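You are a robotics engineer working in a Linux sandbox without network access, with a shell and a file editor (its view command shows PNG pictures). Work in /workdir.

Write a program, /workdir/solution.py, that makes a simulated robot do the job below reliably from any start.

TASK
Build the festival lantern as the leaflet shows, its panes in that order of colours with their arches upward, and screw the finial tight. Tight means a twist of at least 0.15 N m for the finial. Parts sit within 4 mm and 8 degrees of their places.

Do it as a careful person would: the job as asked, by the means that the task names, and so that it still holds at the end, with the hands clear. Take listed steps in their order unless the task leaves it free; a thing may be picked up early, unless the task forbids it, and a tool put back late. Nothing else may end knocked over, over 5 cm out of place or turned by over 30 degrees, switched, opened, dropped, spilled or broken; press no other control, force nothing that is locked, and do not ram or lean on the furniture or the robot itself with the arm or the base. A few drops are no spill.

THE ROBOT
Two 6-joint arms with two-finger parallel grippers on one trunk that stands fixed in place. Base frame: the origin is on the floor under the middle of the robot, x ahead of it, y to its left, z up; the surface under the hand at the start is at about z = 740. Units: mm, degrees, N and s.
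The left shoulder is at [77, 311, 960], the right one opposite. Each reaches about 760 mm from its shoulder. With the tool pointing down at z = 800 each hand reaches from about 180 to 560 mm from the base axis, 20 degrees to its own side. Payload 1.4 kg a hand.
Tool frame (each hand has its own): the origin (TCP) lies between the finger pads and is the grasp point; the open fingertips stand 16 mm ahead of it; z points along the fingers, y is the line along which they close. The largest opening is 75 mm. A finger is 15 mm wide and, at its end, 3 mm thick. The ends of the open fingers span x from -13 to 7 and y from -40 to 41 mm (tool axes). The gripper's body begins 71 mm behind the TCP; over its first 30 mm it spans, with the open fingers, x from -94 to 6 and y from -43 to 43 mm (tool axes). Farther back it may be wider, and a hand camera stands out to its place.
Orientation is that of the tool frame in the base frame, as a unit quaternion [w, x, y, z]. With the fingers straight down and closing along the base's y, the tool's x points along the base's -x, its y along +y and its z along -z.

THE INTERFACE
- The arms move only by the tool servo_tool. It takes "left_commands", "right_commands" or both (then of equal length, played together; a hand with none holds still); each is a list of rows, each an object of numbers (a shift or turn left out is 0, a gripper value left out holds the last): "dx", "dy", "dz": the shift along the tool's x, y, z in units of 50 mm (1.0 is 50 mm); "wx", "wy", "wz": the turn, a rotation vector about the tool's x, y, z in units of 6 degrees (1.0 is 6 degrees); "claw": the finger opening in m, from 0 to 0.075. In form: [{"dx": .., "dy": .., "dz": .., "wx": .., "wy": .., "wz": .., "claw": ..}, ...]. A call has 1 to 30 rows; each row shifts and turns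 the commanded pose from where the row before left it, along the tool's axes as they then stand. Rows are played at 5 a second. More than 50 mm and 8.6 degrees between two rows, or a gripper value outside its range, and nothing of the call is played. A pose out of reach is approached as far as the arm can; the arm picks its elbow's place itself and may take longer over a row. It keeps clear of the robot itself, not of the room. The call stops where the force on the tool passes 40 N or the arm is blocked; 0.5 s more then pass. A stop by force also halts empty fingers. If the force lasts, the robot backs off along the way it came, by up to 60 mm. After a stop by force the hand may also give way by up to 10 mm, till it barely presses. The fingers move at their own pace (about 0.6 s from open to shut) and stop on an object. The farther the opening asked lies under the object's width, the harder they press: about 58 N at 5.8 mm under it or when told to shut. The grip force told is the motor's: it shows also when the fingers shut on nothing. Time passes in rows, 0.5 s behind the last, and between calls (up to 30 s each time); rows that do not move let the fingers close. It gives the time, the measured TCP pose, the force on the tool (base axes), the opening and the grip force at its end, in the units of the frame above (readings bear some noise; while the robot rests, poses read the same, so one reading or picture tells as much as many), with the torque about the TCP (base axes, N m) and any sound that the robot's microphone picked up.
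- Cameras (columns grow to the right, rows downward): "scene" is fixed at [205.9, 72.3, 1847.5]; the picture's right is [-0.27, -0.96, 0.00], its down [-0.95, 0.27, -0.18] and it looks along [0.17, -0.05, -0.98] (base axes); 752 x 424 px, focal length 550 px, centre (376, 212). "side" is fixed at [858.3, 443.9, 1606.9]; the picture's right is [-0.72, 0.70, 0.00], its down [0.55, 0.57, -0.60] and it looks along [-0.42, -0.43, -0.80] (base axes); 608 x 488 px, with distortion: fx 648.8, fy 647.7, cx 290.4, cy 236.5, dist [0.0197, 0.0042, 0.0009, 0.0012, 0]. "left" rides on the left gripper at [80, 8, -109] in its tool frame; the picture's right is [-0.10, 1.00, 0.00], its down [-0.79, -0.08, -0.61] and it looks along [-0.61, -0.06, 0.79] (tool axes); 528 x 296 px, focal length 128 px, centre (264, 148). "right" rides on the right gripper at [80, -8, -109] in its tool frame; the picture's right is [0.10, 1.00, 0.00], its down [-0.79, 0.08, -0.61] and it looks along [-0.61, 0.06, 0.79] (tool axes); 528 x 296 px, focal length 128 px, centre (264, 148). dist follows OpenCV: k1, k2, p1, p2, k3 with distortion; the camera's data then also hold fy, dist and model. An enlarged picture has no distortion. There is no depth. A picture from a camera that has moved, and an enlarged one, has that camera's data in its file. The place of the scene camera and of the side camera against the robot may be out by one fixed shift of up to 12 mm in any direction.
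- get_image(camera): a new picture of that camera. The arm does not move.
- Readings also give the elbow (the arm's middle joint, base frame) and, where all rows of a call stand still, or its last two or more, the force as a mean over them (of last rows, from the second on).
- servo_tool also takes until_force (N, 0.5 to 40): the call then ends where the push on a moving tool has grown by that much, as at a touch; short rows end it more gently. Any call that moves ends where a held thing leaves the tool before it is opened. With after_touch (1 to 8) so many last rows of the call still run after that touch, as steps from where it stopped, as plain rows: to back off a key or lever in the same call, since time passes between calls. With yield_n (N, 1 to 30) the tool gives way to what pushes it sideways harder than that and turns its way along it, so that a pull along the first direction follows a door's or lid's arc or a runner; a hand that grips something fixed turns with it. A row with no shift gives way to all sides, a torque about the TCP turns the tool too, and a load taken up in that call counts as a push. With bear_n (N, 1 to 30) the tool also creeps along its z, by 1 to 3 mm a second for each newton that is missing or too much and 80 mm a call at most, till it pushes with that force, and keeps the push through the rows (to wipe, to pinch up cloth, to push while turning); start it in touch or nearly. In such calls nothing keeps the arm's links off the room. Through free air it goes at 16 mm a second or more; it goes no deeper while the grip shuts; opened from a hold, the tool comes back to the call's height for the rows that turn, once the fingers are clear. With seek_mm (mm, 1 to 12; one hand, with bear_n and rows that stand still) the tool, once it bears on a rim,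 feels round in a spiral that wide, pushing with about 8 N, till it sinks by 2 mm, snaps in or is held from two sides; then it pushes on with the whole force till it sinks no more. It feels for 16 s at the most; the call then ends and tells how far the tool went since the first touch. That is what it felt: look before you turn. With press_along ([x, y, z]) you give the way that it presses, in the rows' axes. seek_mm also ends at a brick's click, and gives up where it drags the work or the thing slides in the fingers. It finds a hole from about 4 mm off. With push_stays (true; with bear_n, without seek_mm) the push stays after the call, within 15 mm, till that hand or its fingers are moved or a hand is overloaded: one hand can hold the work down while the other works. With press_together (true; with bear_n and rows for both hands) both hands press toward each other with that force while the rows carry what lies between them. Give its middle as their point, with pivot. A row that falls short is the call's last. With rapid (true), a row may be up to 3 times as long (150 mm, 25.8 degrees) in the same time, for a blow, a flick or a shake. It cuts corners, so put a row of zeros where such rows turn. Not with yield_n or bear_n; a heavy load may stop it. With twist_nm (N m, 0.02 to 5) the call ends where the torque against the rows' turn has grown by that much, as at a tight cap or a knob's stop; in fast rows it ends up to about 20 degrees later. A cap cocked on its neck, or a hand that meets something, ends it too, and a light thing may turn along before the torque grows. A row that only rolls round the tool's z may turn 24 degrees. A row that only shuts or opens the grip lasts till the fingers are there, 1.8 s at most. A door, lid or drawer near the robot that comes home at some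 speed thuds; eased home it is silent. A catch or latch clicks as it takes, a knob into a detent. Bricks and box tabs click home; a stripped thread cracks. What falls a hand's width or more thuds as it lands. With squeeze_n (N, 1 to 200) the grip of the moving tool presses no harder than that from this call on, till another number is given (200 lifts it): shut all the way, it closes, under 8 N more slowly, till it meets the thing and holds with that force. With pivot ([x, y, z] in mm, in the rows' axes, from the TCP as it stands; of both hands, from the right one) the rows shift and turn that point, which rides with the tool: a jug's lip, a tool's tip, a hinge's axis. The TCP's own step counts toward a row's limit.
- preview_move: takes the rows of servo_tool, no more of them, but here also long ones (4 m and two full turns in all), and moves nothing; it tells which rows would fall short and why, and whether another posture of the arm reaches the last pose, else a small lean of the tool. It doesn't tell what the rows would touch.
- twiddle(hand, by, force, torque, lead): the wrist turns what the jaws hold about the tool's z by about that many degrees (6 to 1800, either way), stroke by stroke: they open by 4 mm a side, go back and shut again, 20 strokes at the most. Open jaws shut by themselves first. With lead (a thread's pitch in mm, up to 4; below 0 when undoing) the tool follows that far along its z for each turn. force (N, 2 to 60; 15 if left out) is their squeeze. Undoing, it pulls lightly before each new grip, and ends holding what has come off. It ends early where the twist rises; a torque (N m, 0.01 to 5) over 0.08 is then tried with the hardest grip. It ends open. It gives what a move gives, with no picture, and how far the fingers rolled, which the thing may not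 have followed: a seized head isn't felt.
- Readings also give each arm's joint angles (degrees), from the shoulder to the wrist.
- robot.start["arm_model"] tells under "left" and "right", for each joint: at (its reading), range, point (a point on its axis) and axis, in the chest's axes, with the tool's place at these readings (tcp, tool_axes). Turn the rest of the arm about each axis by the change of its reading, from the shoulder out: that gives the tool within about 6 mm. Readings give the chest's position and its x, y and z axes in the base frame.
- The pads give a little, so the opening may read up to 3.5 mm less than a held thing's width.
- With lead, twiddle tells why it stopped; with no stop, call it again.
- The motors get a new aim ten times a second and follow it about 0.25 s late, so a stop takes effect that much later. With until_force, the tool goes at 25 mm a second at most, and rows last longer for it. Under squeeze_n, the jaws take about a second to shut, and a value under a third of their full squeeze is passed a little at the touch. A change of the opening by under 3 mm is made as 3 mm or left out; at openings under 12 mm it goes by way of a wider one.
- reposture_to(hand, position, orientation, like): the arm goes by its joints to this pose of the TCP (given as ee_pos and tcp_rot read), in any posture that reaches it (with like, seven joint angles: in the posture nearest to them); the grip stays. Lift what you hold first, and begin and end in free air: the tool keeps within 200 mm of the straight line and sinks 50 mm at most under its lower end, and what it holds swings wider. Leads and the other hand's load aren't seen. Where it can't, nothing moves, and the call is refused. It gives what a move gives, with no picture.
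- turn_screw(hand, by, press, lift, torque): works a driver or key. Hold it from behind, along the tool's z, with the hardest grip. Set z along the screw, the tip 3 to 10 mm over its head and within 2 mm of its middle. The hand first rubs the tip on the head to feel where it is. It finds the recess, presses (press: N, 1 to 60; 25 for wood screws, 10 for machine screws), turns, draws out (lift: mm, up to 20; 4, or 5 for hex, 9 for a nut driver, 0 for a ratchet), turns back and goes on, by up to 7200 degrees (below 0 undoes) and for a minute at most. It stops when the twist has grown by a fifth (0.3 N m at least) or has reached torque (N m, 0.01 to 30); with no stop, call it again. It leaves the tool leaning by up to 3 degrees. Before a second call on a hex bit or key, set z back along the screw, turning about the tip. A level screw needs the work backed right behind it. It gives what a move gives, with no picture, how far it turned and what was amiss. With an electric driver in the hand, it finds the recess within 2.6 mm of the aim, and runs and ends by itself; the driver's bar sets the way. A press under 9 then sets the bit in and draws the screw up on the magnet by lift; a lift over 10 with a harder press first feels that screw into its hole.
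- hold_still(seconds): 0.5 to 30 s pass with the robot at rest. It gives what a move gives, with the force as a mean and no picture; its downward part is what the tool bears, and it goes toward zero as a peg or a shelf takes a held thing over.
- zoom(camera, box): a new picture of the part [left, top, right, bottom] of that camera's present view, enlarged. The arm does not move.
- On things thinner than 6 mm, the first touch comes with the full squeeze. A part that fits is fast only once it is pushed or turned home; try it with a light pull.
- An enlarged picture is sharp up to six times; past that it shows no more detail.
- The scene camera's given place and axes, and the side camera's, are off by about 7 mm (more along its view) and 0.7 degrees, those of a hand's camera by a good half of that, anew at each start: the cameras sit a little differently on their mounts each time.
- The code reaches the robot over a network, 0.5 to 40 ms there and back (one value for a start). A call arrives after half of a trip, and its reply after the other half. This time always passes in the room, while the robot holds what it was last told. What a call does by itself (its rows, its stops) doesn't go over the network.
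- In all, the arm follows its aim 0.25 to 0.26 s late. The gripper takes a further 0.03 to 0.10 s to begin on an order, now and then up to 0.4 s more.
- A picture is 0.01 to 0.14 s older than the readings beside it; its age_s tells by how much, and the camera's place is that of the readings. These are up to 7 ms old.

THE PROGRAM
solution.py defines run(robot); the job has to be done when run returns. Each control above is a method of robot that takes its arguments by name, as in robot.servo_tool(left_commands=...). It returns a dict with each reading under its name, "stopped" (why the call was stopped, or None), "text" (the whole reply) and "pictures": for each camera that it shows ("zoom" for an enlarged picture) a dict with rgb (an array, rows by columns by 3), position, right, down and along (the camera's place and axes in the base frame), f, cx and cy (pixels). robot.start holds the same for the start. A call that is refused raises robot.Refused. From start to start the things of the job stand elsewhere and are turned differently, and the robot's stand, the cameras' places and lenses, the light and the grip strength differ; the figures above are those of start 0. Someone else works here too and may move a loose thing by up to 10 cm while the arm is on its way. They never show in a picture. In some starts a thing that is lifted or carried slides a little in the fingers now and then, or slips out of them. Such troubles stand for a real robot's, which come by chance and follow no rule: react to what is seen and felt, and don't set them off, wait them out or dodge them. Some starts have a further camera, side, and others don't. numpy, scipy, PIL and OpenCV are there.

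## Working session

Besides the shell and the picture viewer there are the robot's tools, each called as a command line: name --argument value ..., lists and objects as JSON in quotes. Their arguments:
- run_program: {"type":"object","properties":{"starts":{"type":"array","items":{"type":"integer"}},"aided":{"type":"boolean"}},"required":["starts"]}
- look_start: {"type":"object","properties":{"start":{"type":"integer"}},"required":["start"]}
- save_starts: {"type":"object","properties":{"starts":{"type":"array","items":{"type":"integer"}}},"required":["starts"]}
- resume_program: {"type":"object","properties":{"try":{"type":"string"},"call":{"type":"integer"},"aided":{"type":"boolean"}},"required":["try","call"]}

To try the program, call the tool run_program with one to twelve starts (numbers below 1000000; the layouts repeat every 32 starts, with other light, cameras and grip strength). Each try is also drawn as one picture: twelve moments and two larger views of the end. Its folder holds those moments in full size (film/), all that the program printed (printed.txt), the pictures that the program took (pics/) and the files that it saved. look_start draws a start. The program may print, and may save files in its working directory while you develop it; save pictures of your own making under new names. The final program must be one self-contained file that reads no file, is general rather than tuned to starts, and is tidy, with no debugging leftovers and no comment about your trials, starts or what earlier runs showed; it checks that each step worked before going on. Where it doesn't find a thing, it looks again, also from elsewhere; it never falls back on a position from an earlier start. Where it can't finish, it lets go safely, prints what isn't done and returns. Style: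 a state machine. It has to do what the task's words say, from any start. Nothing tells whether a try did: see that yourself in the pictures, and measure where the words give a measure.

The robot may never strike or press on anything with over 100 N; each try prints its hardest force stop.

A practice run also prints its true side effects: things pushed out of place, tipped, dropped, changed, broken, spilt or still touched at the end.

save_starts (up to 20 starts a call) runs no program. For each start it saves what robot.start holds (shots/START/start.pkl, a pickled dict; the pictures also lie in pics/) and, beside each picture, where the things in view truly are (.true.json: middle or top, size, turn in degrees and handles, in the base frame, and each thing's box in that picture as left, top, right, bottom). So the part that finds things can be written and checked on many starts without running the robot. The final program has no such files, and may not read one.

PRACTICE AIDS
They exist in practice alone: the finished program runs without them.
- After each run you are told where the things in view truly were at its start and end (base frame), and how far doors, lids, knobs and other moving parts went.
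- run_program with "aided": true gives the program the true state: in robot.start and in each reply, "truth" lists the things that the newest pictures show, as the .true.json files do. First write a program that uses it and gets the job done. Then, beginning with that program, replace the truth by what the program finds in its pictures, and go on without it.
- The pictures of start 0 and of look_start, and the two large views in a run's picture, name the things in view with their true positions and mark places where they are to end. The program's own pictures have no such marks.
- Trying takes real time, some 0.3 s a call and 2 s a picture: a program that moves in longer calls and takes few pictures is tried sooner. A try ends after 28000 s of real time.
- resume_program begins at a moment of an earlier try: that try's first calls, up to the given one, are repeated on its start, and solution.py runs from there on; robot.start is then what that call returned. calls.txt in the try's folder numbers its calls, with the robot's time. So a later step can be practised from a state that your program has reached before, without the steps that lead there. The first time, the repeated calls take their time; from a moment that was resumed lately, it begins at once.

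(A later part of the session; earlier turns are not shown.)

```bash
cd /workdir && cat src/g_find.py
```

```text
# ---------------------------------------------------------------------------- finding things

UPRIGHT, UPSIDE_DOWN, LYING = np.eye(3), turn([180, 0, 0]), turn([0, 90, 0])
RESTS = {   # the ways each part can lie on even ground
    'holder': [UPRIGHT, UPSIDE_DOWN, LYING], 'candle': [UPRIGHT, LYING], 'pillar': [LYING], 'ring': [UPRIGHT, UPSIDE_DOWN],
    'dome': [UPRIGHT, turn([0, 140, 0])], 'bead': [UPRIGHT, LYING, UPSIDE_DOWN], 'finial': [UPRIGHT, LYING, turn([0, 121, 0])],
    **{colour: [LYING] for colour in PANE_COLOURS},
}
DIRECTIONS = np.array([polar(math.sqrt(1 - z * z), 137.508 * k, z) for k, z in enumerate(np.linspace(-0.993, 0.993, 140))])
RANDOM = np.random.default_rng(0)


class Part(Body):
    """A loose part. Its origin is in the middle of its underside."""

    def __init__(self, name, T=None, steady=False):
        super().__init__(name, SOLIDS[name], T)
        self.steady = steady    # in a stand or in the lantern, so that it can serve as a landmark
        self.known = steady     # seen from near by since it last came to rest
        self.perched = False    # not lying as it would on even ground
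        self.middle = self.solids[0].middle
        self.skin = np.concatenate([solid.skin(3.0) for solid in self.solids])
        self.radius = np.linalg.norm(self.skin - self.middle, axis=1).max()
        self.corners = self.skin[np.unique((self.skin @ DIRECTIONS.T).argmax(0))]
        self.half_width = self.skin[:, 1].max()
        self.blur = 0.35 / self.half_width

    @property
    def centre(self):
        return carry(self.world, self.middle)

    @property
    def berth(self):
        """What a hand keeps clear of: its skin, but more round a pillar in the lantern, which jumps out at a touch."""
        return self.skin + 1.5 * unit(self.skin * [1, 1, 0]) * (self.name == 'pillar' and self.parent is not None)

    def doubt(self, shift, tilt, spin=None, about=None):
        """A covariance of its pose, for shifts along the world's axes and turns about its middle or another point."""
        frame = pose(self.middle if about is None else about, self.world[:3, :3].T)
        return scatter(frame, np.r_[np.broadcast_to(shift, 3), tilt, tilt, tilt if spin is None else spin])

    def doubt_in_hand(self, slide):
        """A covariance of its pose between two finger pads, where it can slide up or down and pivot."""
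        play = 0.2 * slide
        return self.doubt((0, 0, slide), 0) + scatter(inverse(self.T) @ PADS, [play, 0.2, play, 0.3, 1.6 * slide, 0.3])

    def height_over_ground(self, T):
        points = carry(T, self.skin)
        return float((points[:, 2] - ground(points)).min())

    def slide_from(self, T):
        """How far its ends lie from where they would at another pose."""
        ends = [np.zeros(3), 2 * self.middle]
        return float(np.linalg.norm(carry(self.T, ends) - carry(T, ends), axis=1).max())

    def alike(self, A, B):
        """Whether it lies about the same way at two poses."""
        across = abs(A[:3, 0] @ B[:3, 0]) if self.name in PANE_COLOURS else 1.0
        return norm(carry(A - B, self.middle)) < 7 and min(A[:3, 2] @ B[:3, 2], across) > 0.94

    @staticmethod
    def pinched(T, nominal):
        """The pose nearest to T that flat pads allow a part which they could hold at a nominal pose; in the tool's frame."""
        nominal = inverse(PADS) @ nominal
        return PADS @ from_step(to_step(inverse(PADS) @ T @ inverse(nominal)) * [1, 0, 1, 0, 1, 0]) @ nominal

    def level(self, within):
        """Sets it exactly as it would rest if it lies nearly so on even ground, and tells whether it does."""
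        axis, points = self.T[:3, 2], carry(self.T, self.skin)
        if np.ptp(ground(points[points[:, 2] < points[:, 2].min() + 0.4 * self.radius])) > 0:
            return False
        for rest in sorted(RESTS[self.name], key=lambda rest: abs(math.acos(rest[2, 2]) - math.acos(np.clip(axis[2], -1, 1)))):
            goal = np.r_[unit(axis[:2]) * norm(rest[:2, 2]), rest[2, 2]]
            rotation = swing_onto(axis, goal) @ self.T[:3, :3]
            if self.name in PANE_COLOURS:
                rotation = swing_onto(rotation[:, 1], rotation[:, 1] * [1, 1, 0]) @ rotation
            if norm(turn_vector(rotation @ self.T[:3, :3].T)) < within:
                self.T = pose(self.centre - rotation @ self.middle, rotation)
                return True
        return False

    def guises(self):
        """Its pose, and for the bead and the ring also the one with its two ends changed over; the more upright first."""
        poses = [self.T] + [self.T @ pose(2 * self.middle, UPSIDE_DOWN)] * (self.name in ('bead', 'ring'))
        return [T for T in poses if T[2, 2] > max(each[2, 2] for each in poses) - 1]

    def land(self, eye):
        """Shifts it along the line of sight till it rests on the ground, for pictures tell little of distance."""
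        sight = unit(self.centre - eye)
        self.T = shifted(self.T, sight * np.clip(self.height_over_ground(self.T) / max(-sight[2], 0.5), -8, 8))

    def resting(self, place, rotation):
        """Its pose on the ground with its middle over this place, leaning on the mat's edge where it would."""
        beyond = np.r_[MAT_LOW - place[:2], place[:2] - MAT_HIGH]
        axis = [(0, -1, 0), (1, 0, 0), (0, 1, 0), (-1, 0, 0)][beyond.argmax()]
        poses = []
        for lean in (0, 5, 9, 14, 19, 25) if -3 < beyond.max() < self.radius else (0,):
            leaning = turn(np.multiply(axis, lean)) @ rotation
            T = pose(np.r_[place[:2], 0] - leaning @ self.middle, leaning)
            poses.append(shifted(T, -self.height_over_ground(T) * UP))
        return min(poses, key=lambda T: carry(T, self.middle)[2])


def ground(points):
    """The height of the table, the mat or the lantern's base under each point."""
    flat = np.asarray(points)[..., :2]
    on_base = (np.abs(flat @ np.array([polar(1, angle)[:2] for angle in (0, 60, 120)]).T) < 76).all(-1)
    return np.where(on_base, FLOOR_Z, np.where(((flat > MAT_LOW) & (flat < MAT_HIGH)).all(-1), 0.0, TABLE_Z))


def find_board(view, height):
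    """The board's pose in the frame of the view's camera, from the outline of its blue mat at about this height."""
    cell = 6.0
    x, y = np.mgrid[0:1000:cell, -900:900:cell]
    pixels = view.project(np.stack([x, y, np.full_like(x, height)], -1))
    blue = np.tanh(likelihood(view.colour(pixels), MATERIAL['mat']) - 1.0) * view.inside(pixels)
    best = (-np.inf, None)
    for yaw in range(-30, 31, 2):
        around = np.mgrid[-50:51, -90:91].transpose(1, 2, 0) * cell @ turn([0, 0, yaw])[:2, :2]
        beyond = np.maximum(MAT_LOW - around, around - MAT_HIGH).max(-1)
        shape = np.where(beyond < 0, 1.0, -1.0) * (np.abs(beyond) < 40)
        score = cv2.filter2D(blue.astype(np.float32), -1, shape.astype(np.float32), borderType=cv2.BORDER_CONSTANT)
        i = np.unravel_index(score.argmax(), score.shape)
        best = max(best, (score[i], spun(yaw, (x[i], y[i], height))), key=lambda pair: pair[0])
    return best[1]


def find_leaflet(view):
    """The leaflet's pose, from its pale lower outline against the table."""
    outline = np.concatenate([np.linspace(a, b, 30) for a, b in (LEAFLET[:2], LEAFLET[[1, 2]], LEAFLET[[0, 3]])])
    outline = outline[outline[:, 2] < 200]
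    inward = 7 * np.where(outline[:, 2:] == 0, unit(LEAFLET[3] - LEAFLET[0]), -np.sign(outline * [0, 1, 0]))
    places = np.mgrid[130:280:5, -150:151:6, TABLE_Z:TABLE_Z + 1].reshape(3, -1).T
    best = (-np.inf, None)
    for yaw in range(-22, 23, 2):
        pixels = [view.project(places[:, None] + carry(spun(yaw), outline + side * inward)) for side in (1, -1)]
        inner, outer = (np.tanh((view.colour(each) @ [-1, 1, 0] + 0.44) / 0.08) for each in pixels)
        score = ((inner - outer) * view.inside(pixels[0]) * view.inside(pixels[1])).sum(1)
        best = max(best, (score.max(), spun(yaw, places[score.argmax()])), key=lambda pair: pair[0])
    return best[1]


def window(view, centre, radius, cells):
    """A square grid of pixels over what lies within a radius of a point, and the size in mm of one of its cells there."""
    far = max(carry(inverse(view.camera.world), centre)[2], radius)
    middle = view.project(centre)
    half = radius * view.f / far * math.hypot(1, norm(middle - view.centre) / view.f)
    steps = np.linspace(-half, half, cells)
    return middle + np.stack(np.meshgrid(steps, steps), -1), 2 * half / (cells - 1) * far / view.f


def evidence(views, part, others, cells=72):
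    """How much of a part's area in the views (in mm²) looks like it rather than like what lies behind; and that area."""
    good = area = 0.0
    for view in views:
        pixels, cell = window(view, part.centre, 1.12 * part.radius, cells)
        pixels = pixels[view.inside(pixels)]
        depth, material, _ = view.cast([part], pixels)
        pixels, material, depth = (each[np.isfinite(depth)] for each in (pixels, material, depth))
        behind_depth, behind, _ = view.cast(others, pixels)
        shows = (depth < behind_depth) & (material != behind)
        if shows.any():
            good += float(vote(view.colour(pixels[shows][None])[0], material[shows], behind[shows]).sum()) * cell ** 2
            area += int(shows.sum()) * cell ** 2
    return good, area


def borne_out(part, match, views, others):
    """Whether the views show a part where a match has put it: by its edges, or by fewer of them and its colours."""
    if match.shows(part):
        return True
    good, area = evidence(views, part, others)
    return match.support(part)[1] > 0.2 and good > 0.6 * max(area, 50.0)


def belied(part, view, others):
    """Whether a view shows the background where it ought to show a part."""
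    sight = part.centre - view.camera.world[:3, 3]
    if part.name in PANE_COLOURS and abs(unit(sight) @ part.world[:3, 0]) < 0.4:    # glare takes its colour away
        return False
    good, area = evidence([view], part, others, 40)
    return area > max(700.0, 120 * (norm(sight) / view.f) ** 2) and good < -0.3 * area


def likely_places(view, part, others):
    """Places on the table where a view has the part's colours and the other models do not explain them."""
    cell = 3.0
    x, y = np.mgrid[-240:340:cell, -700:480:cell]
    points = np.stack([x, y, ground(np.stack([x, y], -1)) + 8.0], -1)
    pixels = view.project(points)
    shows = view.inside(pixels)
    if not shows.any():
        return []
    behind, colour = view.cast(others, pixels[shows])[1], view.colour(pixels)[shows]
    materials = {int(material) for solid in part.solids for material in solid.material} - {MATERIAL['finger'], MATERIAL['bore']}
    gain = np.zeros(x.shape, np.float32)
    gain[shows] = np.max([vote(colour, material, behind) for material in materials], 0) * (behind != MATERIAL['other'])
    spot, around = (cv2.GaussianBlur(np.maximum(gain, 0), (0, 0), size * part.radius / cell) for size in (0.45, 1.3))
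    gain = spot - around
    places = []
    while len(places) < 4 and gain.max() > 0.03:
        i = np.unravel_index(gain.argmax(), gain.shape)
        places.append((float(gain[i]), view, points[i]))
        gain[np.hypot(x - x[i], y - y[i]) < 1.3 * part.radius] = 0
    return places


@functools.cache
def aspects(name):
    """For each of the DIRECTIONS: points that show on a part from there, their materials, and the area that they cover."""
    part, found = Part(name), []
    square = 2 * (np.outer(np.arange(2500) + 0.5, [0.7548777, 0.5698403]) % 1) - 1
    for direction in DIRECTIONS:
        eye = part.middle + 600 * direction
        rays = unit(part.middle + part.radius * square @ swing_onto(UP, direction)[:, :2].T - eye)
        depth, material, _ = cast([part], eye, rays)
        hits = np.flatnonzero(np.isfinite(depth))
        i = np.resize(hits, 96)
        found.append((eye + depth[i, None] * rays[i], material[i], 4 * part.radius ** 2 * len(hits) / len(rays)))
    return [np.array(each) for each in zip(*found)]


class Clues:
    """How far the colours round a place in a view speak for each material of a part, rather than for the other things."""

    CELLS = 120

    def __init__(self, view, part, others, place, reach):
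        self.view, self.part, self.eye = view, part, view.camera.world[:3, 3]
        self.far = norm(place - self.eye)
        pixels, _ = window(view, place, reach, self.CELLS)
        self.corner, self.cell = pixels[0, 0], pixels[0, 1, 0] - pixels[0, 0, 0]
        self.depth, behind = (each.reshape(self.CELLS, -1) for each in view.cast(others, pixels.reshape(-1, 2))[:2])
        colour, shows = view.colour(pixels), view.inside(pixels)
        shows[[0, -1]] = shows[:, [0, -1]] = False
        self.votes = np.zeros((len(MATERIAL), self.CELLS, self.CELLS))
        for material in np.unique(aspects(part.name)[1]):
            self.votes[material] = cv2.GaussianBlur(vote(colour, material, behind), (0, 0), 0.6) * shows

    def score(self, poses):
        """For each of many poses, the area (in mm²) that speaks for it less the area that speaks against it."""
        points, materials, areas = aspects(self.part.name)
        eyes = np.einsum('nji,nj->ni', poses[:, :3, :3], self.eye - poses[:, :3, 3]) - self.part.middle
        k = (eyes @ DIRECTIONS.T).argmax(1)
        points = carry_each(poses, points[k])
        column, row = np.clip(np.rint((self.view.project(points) - self.corner) / self.cell), 0, self.CELLS - 1).astype(int).T
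        shows = np.linalg.norm(points - self.eye, axis=2) < self.depth[row.T, column.T] + 2
        return (self.votes[materials[k], row.T, column.T] * shows).mean(1) * areas[k] * self.far ** 2 / (eyes ** 2).sum(1)


def varied(poses, doubt, count):
    """So many poses at random round each of these, with this covariance."""
    steps = RANDOM.multivariate_normal(np.zeros(6), doubt, len(poses) * count)
    return np.repeat(poses, count, 0) @ poses_of(steps[:, :3], turns_of(steps[:, 3:]))


def heights(part, poses):
    """How high a part is over the ground at each of many poses."""
    corners = carry_each(poses, part.corners)
    return (corners[..., 2] - ground(corners)).min(1)


def climb(clues, part, poses, doubt):
    """Varies the most promising of many poses till they suit the clues. Gives the best few that differ, with their scores."""
    def scores(poses):
        height = heights(part, poses) * (part.parent is None)
        afloat = np.maximum(height, 0) * (len(clues) > 1)
        poses[:, 2, 3] += afloat - height
        return sum(each.score(poses) for each in clues) / len(clues) * (1 - np.minimum(afloat, 12) / 120)

    flip = pose(2 * part.middle, UPSIDE_DOWN) if part.parent is None else np.eye(4)
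    score = scores(poses)
    for k, share in enumerate(np.geomspace(1, 0.1, 14)):
        best = np.argsort(-score)[:64]
        poses = poses[best]
        if k == 6:
            poses[40:] = poses[:24] @ flip
        tries = varied(poses, share ** 2 * doubt, 12)
        tries[::12] = poses
        score = scores(tries).reshape(-1, 12)
        poses, score = tries[12 * np.arange(len(poses)) + score.argmax(1)], score.max(1)
    found = []
    for i in np.argsort(-score)[:40]:
        if score[i] > 0.7 * score.max() > 0 and not any(part.alike(poses[i], T) for _, T in found):
            found.append((float(score[i]), poses[i]))
    return found[:5]


def likely_poses(views, part, others, place, spread, guesses=()):
    """The poses, with their scores, in which a part may rest within spread of a place."""
    count, rests = 1500, RESTS[part.name]
    rotations = np.r_[turns_of(RANDOM.uniform(0, 360, (count, 1)) * UP) @ np.resize(rests, (count, 3, 3)),
                      Rotation.from_quat(RANDOM.normal(size=(count, 4))).as_matrix()]
    poses = poses_of(place + RANDOM.normal(0, spread / 2, (2 * count, 3)) - rotations @ part.middle, rotations)
    poses[:, 2, 3] -= heights(part, poses)
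    doubt = scatter(pose(part.middle), [1.5 + part.radius / 18] * 3 + [10] * 3)
    if len(guesses):
        poses = np.r_[poses, guesses, varied(np.array(guesses), doubt, 200)]
    clues = [Clues(view, part, others, place, part.radius + 1.3 * spread) for view in views]
    return climb(clues, part, poses, doubt)


def settle(views, part, others, loose=()):
    """Matches a resting part to views, freely and then as on even ground. Keeps the better; gives how well it is borne out."""
    def match(shift, tilt, searches):
        if len(views) == 1:
            part.land(views[0].camera.world[:3, 3])
        free = {part: part.doubt(shift, tilt, 8), **{view.camera: [0.5, 0.5, 0.5, 0.1, 0.1, 0.1] for view in loose}}
        return Match(views, others + [part], free, searches, [part] + others[:4] * bool(loose), 3.0)

    def score(match):
        (good, area), edges = evidence(views, part, others, 110), match.support(part, 2.0)[1]
        least = max(0.35 * area, min(0.25 * part.radius, 0.6 * part.half_width) * part.radius)
        unusual = part.name == 'holder' and part.T[2, 2] < 0.8
        return good * math.sqrt(edges) * (good > least and edges > 0.35) * (0.8 if unusual else 1.0)

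    match((3, 3, 2), 6, [10, 7])
    best = (score(match((2, 2, 1.5), 5, [5, 4])), part.T, True)
    if part.level(45 if len(views) == 1 else 8) and (len(views) == 1 or abs(part.height_over_ground(part.T)) < 4):
        match((2, 2, 0.5), 0.2, [7, 5])
        best = max(best, (1.12 * score(match((1, 1, 0.3), 0.2, [4])), part.T, False), key=lambda each: each[0])
    return best


def keep_best(part, candidates, others):
    """Gives a part the best of some poses, each with the views that suggest it. Tells whether any is borne out."""
    best = (0.0, part.T, part.perched)
    for views, part.T in candidates:
        best = max(best, settle(views, part, others, views[1:]), key=lambda each: each[0])
    _, part.T, part.perched = best
    part.T = part.guises()[0]
    return best[0] > 0


def find_near(views, part, others, guesses=()):
    """Works out how a part rests near where it is thought to be, from views of that place. Tells whether it is there."""
    poses = likely_poses(views, part, others, part.centre, 22, [part.T, *guesses])
    return keep_best(part, [(views, T) for T in [part.T] + [T for _, T in poses]], others)


def find_part(views, part, others, ruled_out=()):
    """Searches views of the table for a part, except at some places. Sets its pose and tells whether it was found."""
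    places, poses = list(ruled_out), []
    for _, _, place in sorted((each for view in views for each in likely_places(view, part, others)), key=lambda each: -each[0]):
        if len(places) < 6 + len(ruled_out) and all(norm((place - other)[:2]) > 0.6 * part.radius for other in places):
            places.append(place)
            view = min(views, key=lambda view: np.abs(view.project(place) / view.size - 0.5).max())
            poses += [(score, [view], T) for score, T in likely_poses([view], part, others, place, 0.3 * part.radius + 4)[:3]]
    return keep_best(part, [each[1:] for each in sorted(poses, key=lambda each: -each[0])[:8]], others)


def find_in_hand(views, part, others, before):
    """Works out how a part has slid in the fingers since it had a pose there. Tells whether the views bear that out."""
    hand, guesses = part.parent.world, [part.T]
    poses = varied(np.array([hand @ before]), part.doubt_in_hand(9), 1500)
    clues = [Clues(view, part, others, part.centre, part.radius + 25) for view in views]
    guesses += [part.pinched(inverse(hand) @ T, before) for _, T in climb(clues, part, poses, part.doubt_in_hand(3))]
    best = (0.0, guesses[0])
    for T in guesses:
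        part.T = T
        count, edges = Match(views, others + [part], {part: part.doubt_in_hand(3)}, [11, 7, 4], [part]).support(within=2.0)
        good, area = evidence(views, part, others)
        if good > 0.35 * area and edges > 0.4 and count > 10:
            best = max(best, (good * edges * (1.15 if T is guesses[0] else 1), part.T), key=lambda pair: pair[0])
    part.T = best[1]
    return best[0] > 0
```

```bash
cd /workdir && cat src/d_vision.py src/e_kit.py; cat devlog.py
```

```text
# ---------------------------------------------------------------------------- matching models to pictures

def cast(bodies, eye, rays):
    """Distance, material and body number of what the models show along these rays."""
    depth, material, owner = np.full(len(rays), np.inf), np.zeros(len(rays), int), np.full(len(rays), -1)
    for number, body in enumerate(bodies):
        T = body.world
        local_eye, local_rays = (eye - T[:3, 3]) @ T[:3, :3], rays @ T[:3, :3]
        for solid in body.solids:
            to_middle = solid.middle - local_eye
            beyond = to_middle @ to_middle - solid.reach ** 2
            i = np.flatnonzero(local_rays @ to_middle > (math.sqrt(beyond) if beyond > 0 else -np.inf))
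            if len(i):
                t, face = solid.hit(local_eye, local_rays[i])
                nearer = t < depth[i]
                i = i[nearer]
                depth[i], material[i], owner[i] = t[nearer], face[nearer], number
    return depth, material, owner


class View:
    """A picture, and the body that stands for its camera (x right, y down, z along the view)."""

    def __init__(self, picture, camera, balance):
        self.rgb, self.camera, self.balance = picture['rgb'], camera, balance
        self.f, self.centre = float(picture['f']), np.array([picture['cx'], picture['cy']], float) - 0.5
        self.size = np.array(self.rgb.shape[1::-1])
        self.smooth = cv2.GaussianBlur(self.rgb.astype(np.float32), (0, 0), 0.6)

    def project(self, points):
        local = carry(inverse(self.camera.world), points)
        return self.centre + self.f * local[..., :2] / np.maximum(local[..., 2:], 1e-3)

    def rays(self, pixels):
        flat = (np.asarray(pixels, float) - self.centre) / self.f
        return unit(np.concatenate([flat, np.ones_like(flat[..., :1])], -1)) @ self.camera.world[:3, :3].T

    def on_level(self, pixels, z):
        """The points at height z that show at these pixels."""
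        eye, rays = self.camera.world[:3, 3], self.rays(pixels)
        return eye + rays * ((z - eye[2]) / np.minimum(rays[..., 2:], -1e-6))

    def inside(self, pixels, border=0.0):
        return ((pixels >= border) & (pixels <= self.size - 1 - border)).all(-1)

    def sample(self, pixels):
        pixels = pixels.astype(np.float32)
        return cv2.remap(self.smooth, pixels[..., 0], pixels[..., 1], cv2.INTER_LINEAR, borderMode=cv2.BORDER_REPLICATE)

    def colour(self, pixels):
        return colour_of(self.sample(pixels)) - self.balance

    def cast(self, bodies, pixels):
        return cast(bodies, self.camera.world[:3, 3], self.rays(pixels))

    def kept(self):
        """This view, with a camera that stays where the picture was taken."""
        view = copy.copy(self)
        view.camera = Body('camera', T=self.camera.world)
        return view

    def outline(self, body, spacing):
        """Points along all edges of a body, about spacing pixels apart, and their directions, in its own frame."""
        eye = carry(inverse(body.world), self.camera.world[:3, 3])
        lines = np.concatenate([solid.lines(eye) for solid in body.solids])
        a, along = lines[:, 0] - eye, unit(lines[:, 1] - lines[:, 0])
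        start = (a * along).sum(1)
        far = np.linalg.norm(a - start[:, None] * along, axis=1) + 1e-6
        first = np.arctan2(start, far)
        sweep = np.arctan2(start + np.linalg.norm(lines[:, 1] - lines[:, 0], axis=1), far) - first
        i, share = spread(np.round(sweep * self.f / spacing).astype(int))
        points = [lines[i, 0] + along[i] * (far[i] * np.tan(first[i] + share * sweep[i]) - start[i])[:, None]]
        directions = [along[i]]
        circles = np.concatenate([solid.circles for solid in body.solids])
        size = circles[:, 3] * self.f / np.linalg.norm(circles[:, :3] - eye, axis=1)
        i, share = spread(np.minimum(np.round(2 * math.pi * size / spacing), 200).astype(int))
        cosine, sine = np.cos(2 * math.pi * share), np.sin(2 * math.pi * share)
        points.append(circles[i, :3] + circles[i, 3:] * np.c_[cosine, sine, 0 * sine])
        directions.append(np.c_[-sine, cosine, 0 * sine])
        return np.concatenate(points), np.concatenate(directions)


class Edges:
    """The places where a body's model shows a change of material in a view, and where the picture shows it."""

    REACH = 8

    def __init__(self, view, body, scene, search, spacing):
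        self.view, self.body = view, body
        local, directions = view.outline(body, spacing)
        T, eye = body.world, view.camera.world[:3, 3]
        points = carry(T, local)
        pixels = view.project(points)
        i = np.flatnonzero(view.inside(pixels, 3))
        along = unit(view.project(points[i] + 0.01 * directions[i] @ T[:3, :3].T) - pixels[i])
        normal = along[:, ::-1] * [1, -1]
        depth, sides, _ = view.cast(scene, np.r_[pixels[i] - 0.004 * normal, pixels[i] + 0.004 * normal])
        depth, sides = depth.reshape(2, -1), sides.reshape(2, -1)
        keep = (np.abs(depth.min(0) - np.linalg.norm(points[i] - eye, axis=1)) < 1.2) & DISTINCT[sides[0], sides[1]]
        i, normal, sides = i[keep], normal[keep], sides[:, keep]
        step = max(0.75, search / self.REACH)
        clear = view.cast(scene, np.r_[pixels[i] - 2.6 * step * normal, pixels[i] + 2.6 * step * normal])[1]
        keep = ~DISTINCT[clear.reshape(2, -1), sides].any(0)
        self.index, self.normal, self.sides = i[keep], normal[keep], sides[:, keep]
        self.local, self.found, self.weight = local[self.index], pixels[self.index], np.zeros(len(self.index))
        self.swelling = body.blur * ((self.found - view.project(carry(T, body.solids[0].middle))) * self.normal).sum(1)
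        if len(self.index):
            self.search(step, search)

    def search(self, step, search):
        """Finds the step from the one material to the other across each edge, then its steepest place."""
        half = 3
        offsets = np.arange(-self.REACH - half, self.REACH + half + 1) * step
        colour = self.view.colour(self.found[:, None] + offsets[:, None] * self.normal[:, None])
        votes = vote(colour, self.sides[1][:, None], self.sides[0][:, None])
        count = len(offsets) - 2 * half
        score = sum(votes[:, half + k:half + k + count] - votes[:, half - k:half - k + count] for k in (1, 2, 3)) / 6
        offsets = offsets[half:-half]
        best = (score - 0.25 * (offsets / search) ** 2).argmax(1)
        self.weight = np.clip((score[np.arange(len(best)), best] - 0.25) / 0.4, 0, 1)
        fine = offsets[best, None] + np.linspace(-3, 3, 13) * step
        rgb = self.view.sample(self.found[:, None] + fine[..., None] * self.normal[:, None])
        change = unit(rgb[:, -3:].mean(1) - rgb[:, :3].mean(1))
        slope = np.maximum(np.einsum('nkc,nc->nk', np.diff(rgb, axis=1), change), 0) ** 2 + 1e-9
        offset = (slope * (fine[:, 1:] + fine[:, :-1]) / 2).sum(1) / slope.sum(1)
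        self.found = self.found + offset[:, None] * self.normal

    def misses(self):
        """How far, in pixels, the picture's edges lie from the model's."""
        return ((self.found - self.view.project(carry(self.body.world, self.local))) * self.normal).sum(1)

    def jacobian(self, free):
        """How the model's edges move for steps of the free bodies, each in its own frame."""
        C, points = self.view.camera.world, carry(self.body.world, self.local)
        seen = carry(inverse(C), points)
        pull = np.c_[self.normal, -(self.normal * seen[:, :2]).sum(1) / seen[:, 2]] * self.view.f / seen[:, 2:]
        pull = pull @ C[:3, :3].T
        columns = []
        for body in free:
            sign, T = self.body.rides_on(body) - self.view.camera.rides_on(body), body.world
            lever = np.cross(points - T[:3, 3], pull) * math.pi / 180
            columns.append(sign * np.c_[pull @ T[:3, :3], lever @ T[:3, :3]])
        return np.concatenate(columns, 1)


class Match:
    """Moves some bodies till the models' edges lie on the pictures' edges.

    free maps each body that may move to how far it may be off: six deviations in its own frame, or a covariance.
    """

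    EDGE_NOISE = 1.0

    def __init__(self, views, scene, free, searches, use=None, spacing=5.0):
        self.free = list(free)
        self.start = [body.T.copy() for body in self.free]
        self.prior = np.zeros((6 * len(free), 6 * len(free)))
        for k, doubt in enumerate(free.values()):
            doubt = np.asarray(doubt, float)
            self.prior[6 * k:6 * k + 6, 6 * k:6 * k + 6] = np.linalg.inv(np.diag(doubt ** 2) if doubt.ndim == 1 else doubt)
        self.covariance = np.linalg.inv(self.prior)
        for search in searches:
            self.edges = [Edges(view, body, scene, search, spacing) for view in views for body in use or scene
                          if body.solids and any(body.rides_on(f) != view.camera.rides_on(f) for f in free)]
            self.edges = [edges for edges in self.edges if len(edges.index)]
            for tolerance in (0.5, 0.3, 0.2, 0.2):
                self.improve(max(0.7, tolerance * search), max(1.0, search / 4))

    def improve(self, tolerance, coarseness):
        drift = np.concatenate([to_step(inverse(start) @ body.T) for start, body in zip(self.start, self.free)])
        normal, pull = self.prior.copy(), -self.prior @ drift
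        for edges in self.edges:
            misses, jacobian = edges.misses(), edges.jacobian(self.free)
            weight = edges.weight / (1 + (misses / tolerance) ** 2) ** 2 / (self.EDGE_NOISE * coarseness) ** 2
            terms = np.c_[jacobian, misses]
            sums, size = terms.T @ (terms * weight[:, None]), (weight * edges.swelling) @ terms
            sums -= np.outer(size, size) / (1 + weight @ edges.swelling ** 2)   # a wrong size tells nothing
            normal += sums[:-1, :-1]
            pull += sums[:-1, -1]
        self.covariance = np.linalg.inv(normal)
        for body, step in zip(self.free, (self.covariance @ pull).reshape(-1, 6)):
            body.T = body.T @ from_step(step)

    def doubt(self, body):
        k = 6 * self.free.index(body)
        return self.covariance[k:k + 6, k:k + 6]

    def support(self, body=None, within=1.5):
        """How many edge points (of a body, or of all) the pictures bear out, and what share of them that is."""
        chosen = [edges for edges in self.edges if body is None or edges.body is body]
        good = sum(float((edges.weight * (np.abs(edges.misses()) < within)).sum()) for edges in chosen)
        return good, good / max(1, sum(len(edges.index) for edges in chosen))

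    def shows(self, body):
        count, share = self.support(body)
        return count > 8 and share > 0.42

# ---------------------------------------------------------------------------- the kit and the hands

TABLE_Z, TABLE_LOW, TABLE_HIGH = -9.0, (-230.0, -750.0), (420.0, 480.0)
LEAFLET = np.array([(0, -211, 0), (0, 211, 0), (130, 211, 268), (130, -211, 268)], float)   # about the middle of its foot
MAT_LOW, MAT_HIGH = np.array([-200.0, -410.0]), np.array([120.0, 410.0])
FLOOR_Z, RIM_Z = 16.0, 28.0     # the top of the lantern's base, and of its sockets and rails
SOCKET_RADIUS = 66.0
SLOT_RADIUS = SOCKET_RADIUS * math.cos(math.pi / 6)
PILLAR_STANDS = [pose((x, y, 0)) for x in (-100, -25, 50) for y in (145, 200)]
PANE_STANDS = [pose((x, y, 0)) for x in (-100, -25, 50) for y in (272, 352)]
PANE_COLOURS = ('green', 'blue', 'pink')    # as on the leaflet: from the back round to the left, twice


def rail(T, profile, material, faces=()):
    """A bar along y beside a pane's foot, with this profile of (x, z)."""
    return Hull(carry(T, [(x, y, z) for x, z in profile for y in (-22.6, 22.6)]), material, faces)


def fixtures():
    """The table, the board, the lantern's base and the stands."""
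    tops = [(UP, 'wood')] + [(polar(1, angle, 0.85), 'wood') for angle in range(0, 360, 60)]
    base = [Hull(hexagon(76.2, 0) + hexagon(76.2, 14.1) + hexagon(74.6, FLOOR_Z), 'wood side', tops),
            Lathe([(26.4, FLOOR_Z, 'brass side'), (26.4, 20.4, 'brass'), (23.8, 20.4, 'brass side'), (23.8, FLOOR_Z, '')])]
    for angle in range(0, 360, 60):
        base.append(Lathe([(8.5, FLOOR_Z, 'brass side'), (8.5, RIM_Z, 'brass'), (5.8, RIM_Z, 'brass'),
                           (4.8, RIM_Z - 1, 'brass side'), (4.8, FLOOR_Z, '')], polar(SOCKET_RADIUS, angle + 30)))
        for side in (0, 180):
            T = spun(angle + side, polar(SLOT_RADIUS, angle))
            profile = [(2.25, FLOOR_Z), (5.65, FLOOR_Z), (5.65, RIM_Z), (3.65, RIM_Z), (2.25, RIM_Z - 1.4)]
            base.append(rail(T, profile, 'brass side', [(UP, 'brass'), (T[:3, :3] @ [-1, 0, 1], 'brass')]))
    stands = [Lathe([(9.45, 0, 'stand'), (9.45, 11.8, 'stand'), (5, 11.8, 'stand'), (5, 0, '')], T[:3, 3])
              for T in PILLAR_STANDS]
    stands += [rail(T @ spun(side), [(2.4, 0), (5.3, 0), (5.3, 11), (2.4, 11)], 'stand')
               for T in PANE_STANDS for side in (0, 180)]
    return [Body('table', [Hull(box((*TABLE_LOW, -40), (*TABLE_HIGH, TABLE_Z)), 'table')]),
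            Body('board', [Hull(box((*MAT_LOW, TABLE_Z), (*MAT_HIGH, 0)), 'board', [(UP, 'mat')])]),
            Body('base', base), Body('stands', stands)]


def pane_solids(colour):
    arch = [(18, 15.5), (18, 60), (15, 69), (0, 79.5)]
    window = [(x, side * y, z) for x in (-2.05, 2.05) for side in (-1, 1) for y, z in arch]
    return [Hull(box((-2, -23.5, 0), (2, 23.5, 86)), colour, [((1, 0, 0), 'frame'), ((-1, 0, 0), 'frame')]),
            Hull(window, colour)]


SOLIDS = {
    'holder': [Lathe([(0, 0, 'gilt'), (22.5, 0, 'outer gilt'), (23, 0.5, 'outer gilt'), (23, 15.2, 'gilt'), (22.4, 15.8, 'gilt'),
                      (20.4, 15.8, 'gilt'), (19.5, 14.9, 'inner gilt'), (19.5, 8.3, 'gilt'), (0, 8.3, '')])],
    'candle': [Lathe([(0, 0, 'wax'), (19, 0, 'wax'), (19, 29.8, 'wax'), (18.1, 30.7, 'wax'), (1.5, 30.7, 'flame'),
                      (4.5, 38.5, 'flame'), (3.6, 45, 'flame'), (0, 52, '')])],
    'pillar': [Lathe([(0, 0, 'gilt'), (3.4, 0, 'gilt'), (4.5, 2.5, 'gilt'), (4.5, 12, 'wood side'), (7.2, 12, 'wood side'),
                      (7.2, 14.5, 'frame'), (7.2, 19, 'wood side'), (7.2, 83, 'frame'), (7.2, 87.5, 'wood side'),
                      (7.2, 90, 'wood side'), (3.9, 90, 'gilt'), (3.9, 100, 'gilt'), (0.8, 106, 'gilt'), (0, 106, '')])],
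    'ring': [Hull(hexagon(71, 0) + hexagon(71, 12), 'wood side', [(UP, 'wood'), (-UP, 'wood')],
                  [(0, 0, 45.8)] + [(*polar(SOCKET_RADIUS, 30 + 60 * k)[:2], 4.5) for k in range(6)])],
    'dome': [Lathe([(0, 0, 'gilt'), (44, 0, 'gilt'), (44, 7.2, 'gilt'), (52, 7.2, 'gilt'), (52, 10, 'gilt'), (47.6, 10, 'red')]
                   + [(47.6 * math.cos(a), 16 + 36.8 * math.sin(a), 'red') for a in np.linspace(0.02, 1.25, 8)]
                   + [(11.2, 51.9, 'gilt'), (11.2, 54.6, 'gilt'), (8.8, 54.6, 'gilt'), (8.8, 68, 'gilt'),
                      (2.9, 68, 'gilt'), (2.9, 88, 'gilt'), (1.5, 90, 'gilt'), (0, 90, '')])],
    'bead': [Lathe([(3.5, 1.2, 'bead'), (4.8, 0, 'bead'), (9.1, 0, 'bead'), (12.6, 3, 'bead'), (12.6, 11.3, 'bead'),
                    (9.1, 14.3, 'bead'), (4.8, 14.3, 'bead'), (3.5, 13.1, 'finger'), (3.5, 1.2, '')])],
    'finial': [Lathe([(0, 12, 'bore'), (3.3, 12, 'bore'), (3.3, 0, 'gilt'), (10, 0, 'gilt'), (12.75, 2.2, 'gilt'),
                      (12.75, 14, 'gilt'), (6, 20.3, 'gilt'), (0.9, 34, 'gilt'), (0, 34, '')])],
    **{colour: pane_solids(colour) for colour in PANE_COLOURS},
}

PADS = pose((0.8, 0, 12))   # where the fingers take things, in the tool's frame
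FINGER = ((16, -5, 6.7, 2.7), (-11.8, -26.1, 7.4, 7.1), (-44.5, -62, 7, 21.2), (-60, -94, 7, 27))  # z, x, x, thickness


@functools.cache
def hand_solids(gap):
    """The fingers at this opening, the gripper's body and the wrist, in the tool's frame."""
    solids = [Hull(box((-94, -45, -101), (7, 45, -60)), 'finger'), Hull(box((-80, -36, -200), (-10, 36, -101)), 'finger')]
    for side in (1, -1):
        rings = [[(x, side * (gap / 2 + y), z) for x in (low, high) for y in (0, thick)] for z, low, high, thick in FINGER]
        solids += [Hull(a + b, 'finger') for a, b in zip(rings, rings[1:])]
    return solids


CAMERA_SOLIDS = [Hull(box((-12, -12, -27), (12, 12, -3)), 'finger'),     # its case and its stalk, in its own frame
                 Hull(np.r_[box((-6, -10, -21), (6, -10, -9)), box((-6, -85, 20), (6, -85, 32))], 'finger')]


# ---- development logging
import time as _time, pickle as _pickle, traceback as _tb, os as _os
import builtins as _bi; _print = _bi.print
np.set_printoptions(precision=2, suppress=True, linewidth=220)
_T0 = _time.time(); _LOG = open('log.txt', 'w'); _N = [0, 0.0, 0]; _TRUTH = [None]; _JOB = [None]; _OBS = []; _BUDGET = [2600]
def log(*a):
    print(f'[{_N[0]:4d} {_N[1]:6.1f}]', *a, file=_LOG, flush=True)
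class _Robot:
    def __init__(s, r): s.r = r; s.start = r.start; s.Refused = r.Refused
    def __getattr__(s, n):
        def f(**k):
            r = getattr(s.r, n)(**k); _N[0] += 1; _N[1] = r.get('time_s', _N[1])
            if r.get('truth'): _TRUTH[0] = r['truth']
            if r.get('stopped'): log('   STOPPED', r['stopped'])
            t = r.get('text', '')
            for l in t.split('\n'):
                if any(w in l.lower() for w in ('sound', 'click', 'thud', 'crack', 'heard', 'micro')): log('   TEXT', l[:200])
            if n == 'servo_tool' and set(k) - {'left_commands', 'right_commands', 'squeeze_n'} or n in ('twiddle',): log('   REPLY', [l[:200] for l in t.split('\n') if not l.startswith(('left_', 'right_', 'chest', 'time_s'))])
            return r
        return f
def _overlay(view, scene, match):
    im = view.rgb[:, :, ::-1].copy()
    for e in match.edges:
        if e.view is view:
            for p, w, m in zip(view.project(carry(e.body.world, e.local)), e.weight, e.misses()):
                q = np.round(p).astype(int)
                if 0 <= q[0] < im.shape[1] and 0 <= q[1] < im.shape[0]: im[q[1], q[0]] = (0, 255, 0) if w > .3 and abs(m) < 1.5 else (0, 0, 255)
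    return im
def _pdesc(p):
    T = p.world; s = f'{p.name} {T[:3, 3]} ax{np.degrees(T[:2, 2])}'
    if p.parent: s += f' inhand {to_step(p.T @ _JOB[0].take.grip.T)}' if False else ''
    t = _TRUTH[0]
    if t and _JOB[0].O is not None:
        t = t['things'] if isinstance(t, dict) else t
        c = carry(T, (p.skin.min(0) + p.skin.max(0)) / 2); k = 'pane' if p.name in PANE_COLOURS else p.name
        t = [x for x in t if k in x['name'].split()[-1]]
        if t:
            x = min(t, key=lambda x: norm(x['centre'] - _JOB[0].O - c)); s += f' | est-true {c - (x["centre"] - _JOB[0].O)} tilt {x["tilt"]}'
    return s
_observe = Job.observe
def _obs(self, arm, focus, radius, parts=None, *a, **k):
    T0 = arm.tool.T.copy(); P0 = {p: p.T.copy() for p in parts or {}}; t = _time.process_time()
    views, m = _observe(self, arm, focus, radius, parts, *a, **k); _N[2] += 1
    log(f' obs{_N[2]} {arm.side[0]} tcp {arm.tool.T[:3, 3]} d {to_step(inverse(T0) @ arm.tool.T)} sup {m.support()[0]:.0f}/{m.support()[1]:.2f} {_time.process_time() - t:.1f}s')
    for p in P0: log(f'      {_pdesc(p)} moved {to_step(inverse(P0[p]) @ p.T)} sup {m.support(p)[0]:.0f}/{m.support(p)[1]:.2f}')
    cv2.imwrite(f'o{_N[2]:03d}.jpg', np.hstack([_overlay(v, None, m) for v in views]), [1, 90, cv2.IMWRITE_JPEG_SAMPLING_FACTOR, cv2.IMWRITE_JPEG_SAMPLING_FACTOR_444])
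    _OBS.append(dict(n=_N[2], call=_N[0], side=arm.side, tool=arm.tool.T, read=arm.read, gap=arm.gap, mount=arm.eye.body.T, bal=views[0].balance, free=[self.room.parts.index(p) for p in P0 if p in self.room.parts],
                     parts=[(p.name, p.world, p.steady, p.parent is not None) for p in self.room.parts], cams=[(v.f, v.centre) for v in views], camT=[v.camera.world for v in views], bals=[v.balance for v in views], base=self.room.base.T, leaf=self.room.leaflet.T, truth=_TRUTH[0]))
    return views, m
Job.observe = _obs
_play = Arm.play
def _pl(self, readings, claw=None, **o):
    r = _play(self, readings, claw, **o); e = self.foot[:3, :3] @ (self.read[:3, 3] - readings[-1][:3, 3])
    log(f'   play {self.side[0]} n{len(readings)} claw {claw} {o or ""} tcp {self.tool.T[:3, 3]} err {e} {apart(self.read, readings[-1])[1]:.2f} F {self.force} M {self.torque} gap {self.gap}')
    return r
Arm.play = _pl
def _sdesc(s):
    if s is None: return 'None'
    T = s.tool; q = s.arm.joints_for(T); return f'{s.arm.side[0]} at {s.seat[:3, 3].round()} tilt{angle_between(T[:3, 2], -UP):.0f} w{s.grip.width} c{s.cost:.1f} q{q.round()}'
_wr = Job.watch_roof
def _wroof(self):
    r = _wr(self); t = _TRUTH[0]; a = self.arm; s = ''
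    if t:
        t = t['things'] if isinstance(t, dict) else t; d = {x['name'].split()[-1]: x for x in t}
        s = ' '.join(f"{k[0]} {(np.array(d[k]['centre']) - self.O)[:2]} y{d[k]['yaw']:.0f}" for k in ('dome', 'ring') if k in d)
    fz, mz = a.force[2], a.twist_about(self.part.world[:3, 3])
    log(f'ROOF a{self.angle:.0f} h{self.part.T[2, 3]:.1f} sway {self.sway()[:2].round(1)} tw {self.twist():.1f} push {a.push:.0f} Fz {fz:.1f} Mz {mz:.2f} raw {a.torque[2]:.2f} trim {self.trim[:2].round(1)} hand{to_step(inverse(spun(self.angle, self.part.world[:3, 3]) @ self.hold) @ a.tool.T).round(0)}', s)
    return r
Job.watch_roof = _wroof
def _outline(view, part, scene):
    im = view.rgb[:, :, ::-1].copy(); loc, d = view.outline(part, 4); P = carry(part.world, loc); px = view.project(P); i = np.flatnonzero(view.inside(px))
    if len(i):
        al = unit(view.project(P[i] + .01 * d[i] @ part.world[:3, :3].T) - px[i]); n = al[:, ::-1] * [1, -1]
        dep = view.cast([part], np.r_[px[i] - .004 * n, px[i] + .004 * n])[0]
        for p in px[i][np.abs(dep.reshape(2, -1).min(0) - np.linalg.norm(P[i] - view.camera.world[:3, 3], axis=1)) < 1.2]: im[int(p[1] + .5), int(p[0] + .5)] = (0, 255, 0)
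    return im
def _finder(name):
    f = globals()[name]
    def g(views, part, others, *a, **k):
        t = _time.process_time(); T0 = part.world; r = f(views, part, others, *a, **k)
        log('  FIND', name, r, _pdesc(part), f'z{part.world[2, 2]:.2f} perched {part.perched} moved {norm(carry(part.world - T0, part.middle)):.1f}', f'{_time.process_time() - t:.0f}s')
        _OBS.append(dict(n=-1, find=name, call=_N[0], side='', ok=r, T0=T0, T=part.world, name=part.name, camT=[v.camera.world for v in views], cams=[(v.f, v.centre) for v in views], bals=[v.balance for v in views], truth=_TRUTH[0],
                         base=_JOB[0].room.base.T, leaf=_JOB[0].room.leaflet.T, parts=[(p.name, p.world) for p in _JOB[0].room.parts if p is not part]))
        vs = sorted(views, key=lambda v: np.abs(v.project(part.centre) / v.size - .5).max())[:2]
        if vs and len({v.rgb.shape for v in vs}) == 1: cv2.imwrite(f'f{_N[0]:04d}_{name[5:]}_{part.name}.jpg', np.hstack([_outline(v, part, others) for v in vs]), [1, 90, cv2.IMWRITE_JPEG_SAMPLING_FACTOR, cv2.IMWRITE_JPEG_SAMPLING_FACTOR_444])
        return r
    globals()[name] = g
for _n in ('find_part', 'find_near', 'find_in_hand'): _finder(_n)
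_ts = Job.take_stock
def _tsl(self, view):
    n = len(self.doubtful); _ts(self, view)
    if len(self.doubtful) > n: log('  DOUBTFUL', [_pdesc(p) for p in self.doubtful[n:]])
Job.take_stock = _tsl
import io as _io, zlib as _zlib, base64 as _b64
View.__getstate__ = lambda s: {k: v for k, v in s.__dict__.items() if k not in ('rgb', 'smooth')}
def _vcopy(s):
    v = object.__new__(View); v.__dict__.update(s.__dict__); return v
View.__copy__ = _vcopy
Part.__getstate__ = lambda s: {k: v for k, v in s.__dict__.items() if k not in ('skin', 'solids')}
def _pset(s, d): Part.__init__(s, d['name']); s.__dict__.update(d)
Part.__setstate__ = _pset
class _P(_pickle.Pickler):
    def persistent_id(s, o):
        if isinstance(o, _Robot): return 'ROBOT'
        if isinstance(o, type) and globals().get(o.__name__) is o: return o.__name__
def _save(job, f, name):
    b = _io.BytesIO(); _P(b).dump((job, name, _N[:])); open(f, 'wb').write(_zlib.compress(b.getvalue()))
def _load(data, robot):
    u = type('U', (_pickle.Unpickler,), dict(persistent_load=lambda s, p: robot if p == 'ROBOT' else globals()[p]))(_io.BytesIO(_zlib.decompress(data)))
    return u.load()
def _wrap(name):
    f = getattr(Job, name)
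    def g(self, *a):
        log('STATE', name, self.step.name if self.step else '', f'sb{self.setbacks}', f'rt{_time.time() - _T0:.0f}')
        if name in ('choose', 'thread', 'reach', 'tighten', 'recover', 'fit', 'fetch', 'examine', 'nudge', 'search') and self.steps: _save(self, f'ck{_N[0]:04d}_{name}.pkl', name)
        try: r = f(self, *a)
        except Setback as e: log('SETBACK', name, e); raise
        except Exception as e: log('SETBACK CRASH', _tb.format_exc()); raise Setback('crash')
        if _N[0] > _BUDGET[0] and name not in ('give_up', 'finish'): log('BUDGET'); return State.END
        if name == 'survey': log(self.arms[0].board[:3, 3], [(p.name, p.T[:3, 3].round().tolist()) for p in self.room.parts[6:]])
        if name == 'plan' and r in (State.FETCH, State.CARRY): log('   take', _sdesc(self.take), '| put', _sdesc(self.put))
        return r
    setattr(Job, name, g)
for _n in [s.name.lower() for s in State]:
    if hasattr(Job, _n): _wrap(_n)
def run(robot):
    if '_CK' in globals() and robot.start.get('time_s', 0) > 1:
        job, name, n = _load(_b64.b64decode(_CK), _Robot(robot)); _JOB[0] = job; _N[:] = n; first = State[name.upper()]
        for a in job.arms:
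            st = a.stopped; a.note(robot.start) if a.side + '_ee_pos' in robot.start else None
            if apart(a.aim, a.read)[0] > 12: a.aim = a.read; job.witness = None; log('DIVERGED', a.side)
    else:
        job = _JOB[0] = Job(_Robot(robot)); job.O = None; t = robot.start.get('truth'); first = State.SURVEY
        if t:
            t = t['things'] if isinstance(t, dict) else t
            p = np.array([x['centre'] for x in t if 'pillar' in x['name']]); job.O = np.array([p[:, 0].min() + 100, p[:, 1].max() - 200, 749])
    try: experiment(job) if 'experiment' in globals() else job.run(first)
    except Exception: log(_tb.format_exc()); print(_tb.format_exc()[-300:])
    log('END cpu', _time.process_time()); _pickle.dump(_OBS, open('obs.pkl', 'wb'))
def print(*a, **k):
    if 'file' in k: return _print(*a, **k)
    log('PRINT', *a)
    if not str(a[0]).startswith('Setback'): _print(*a)
```

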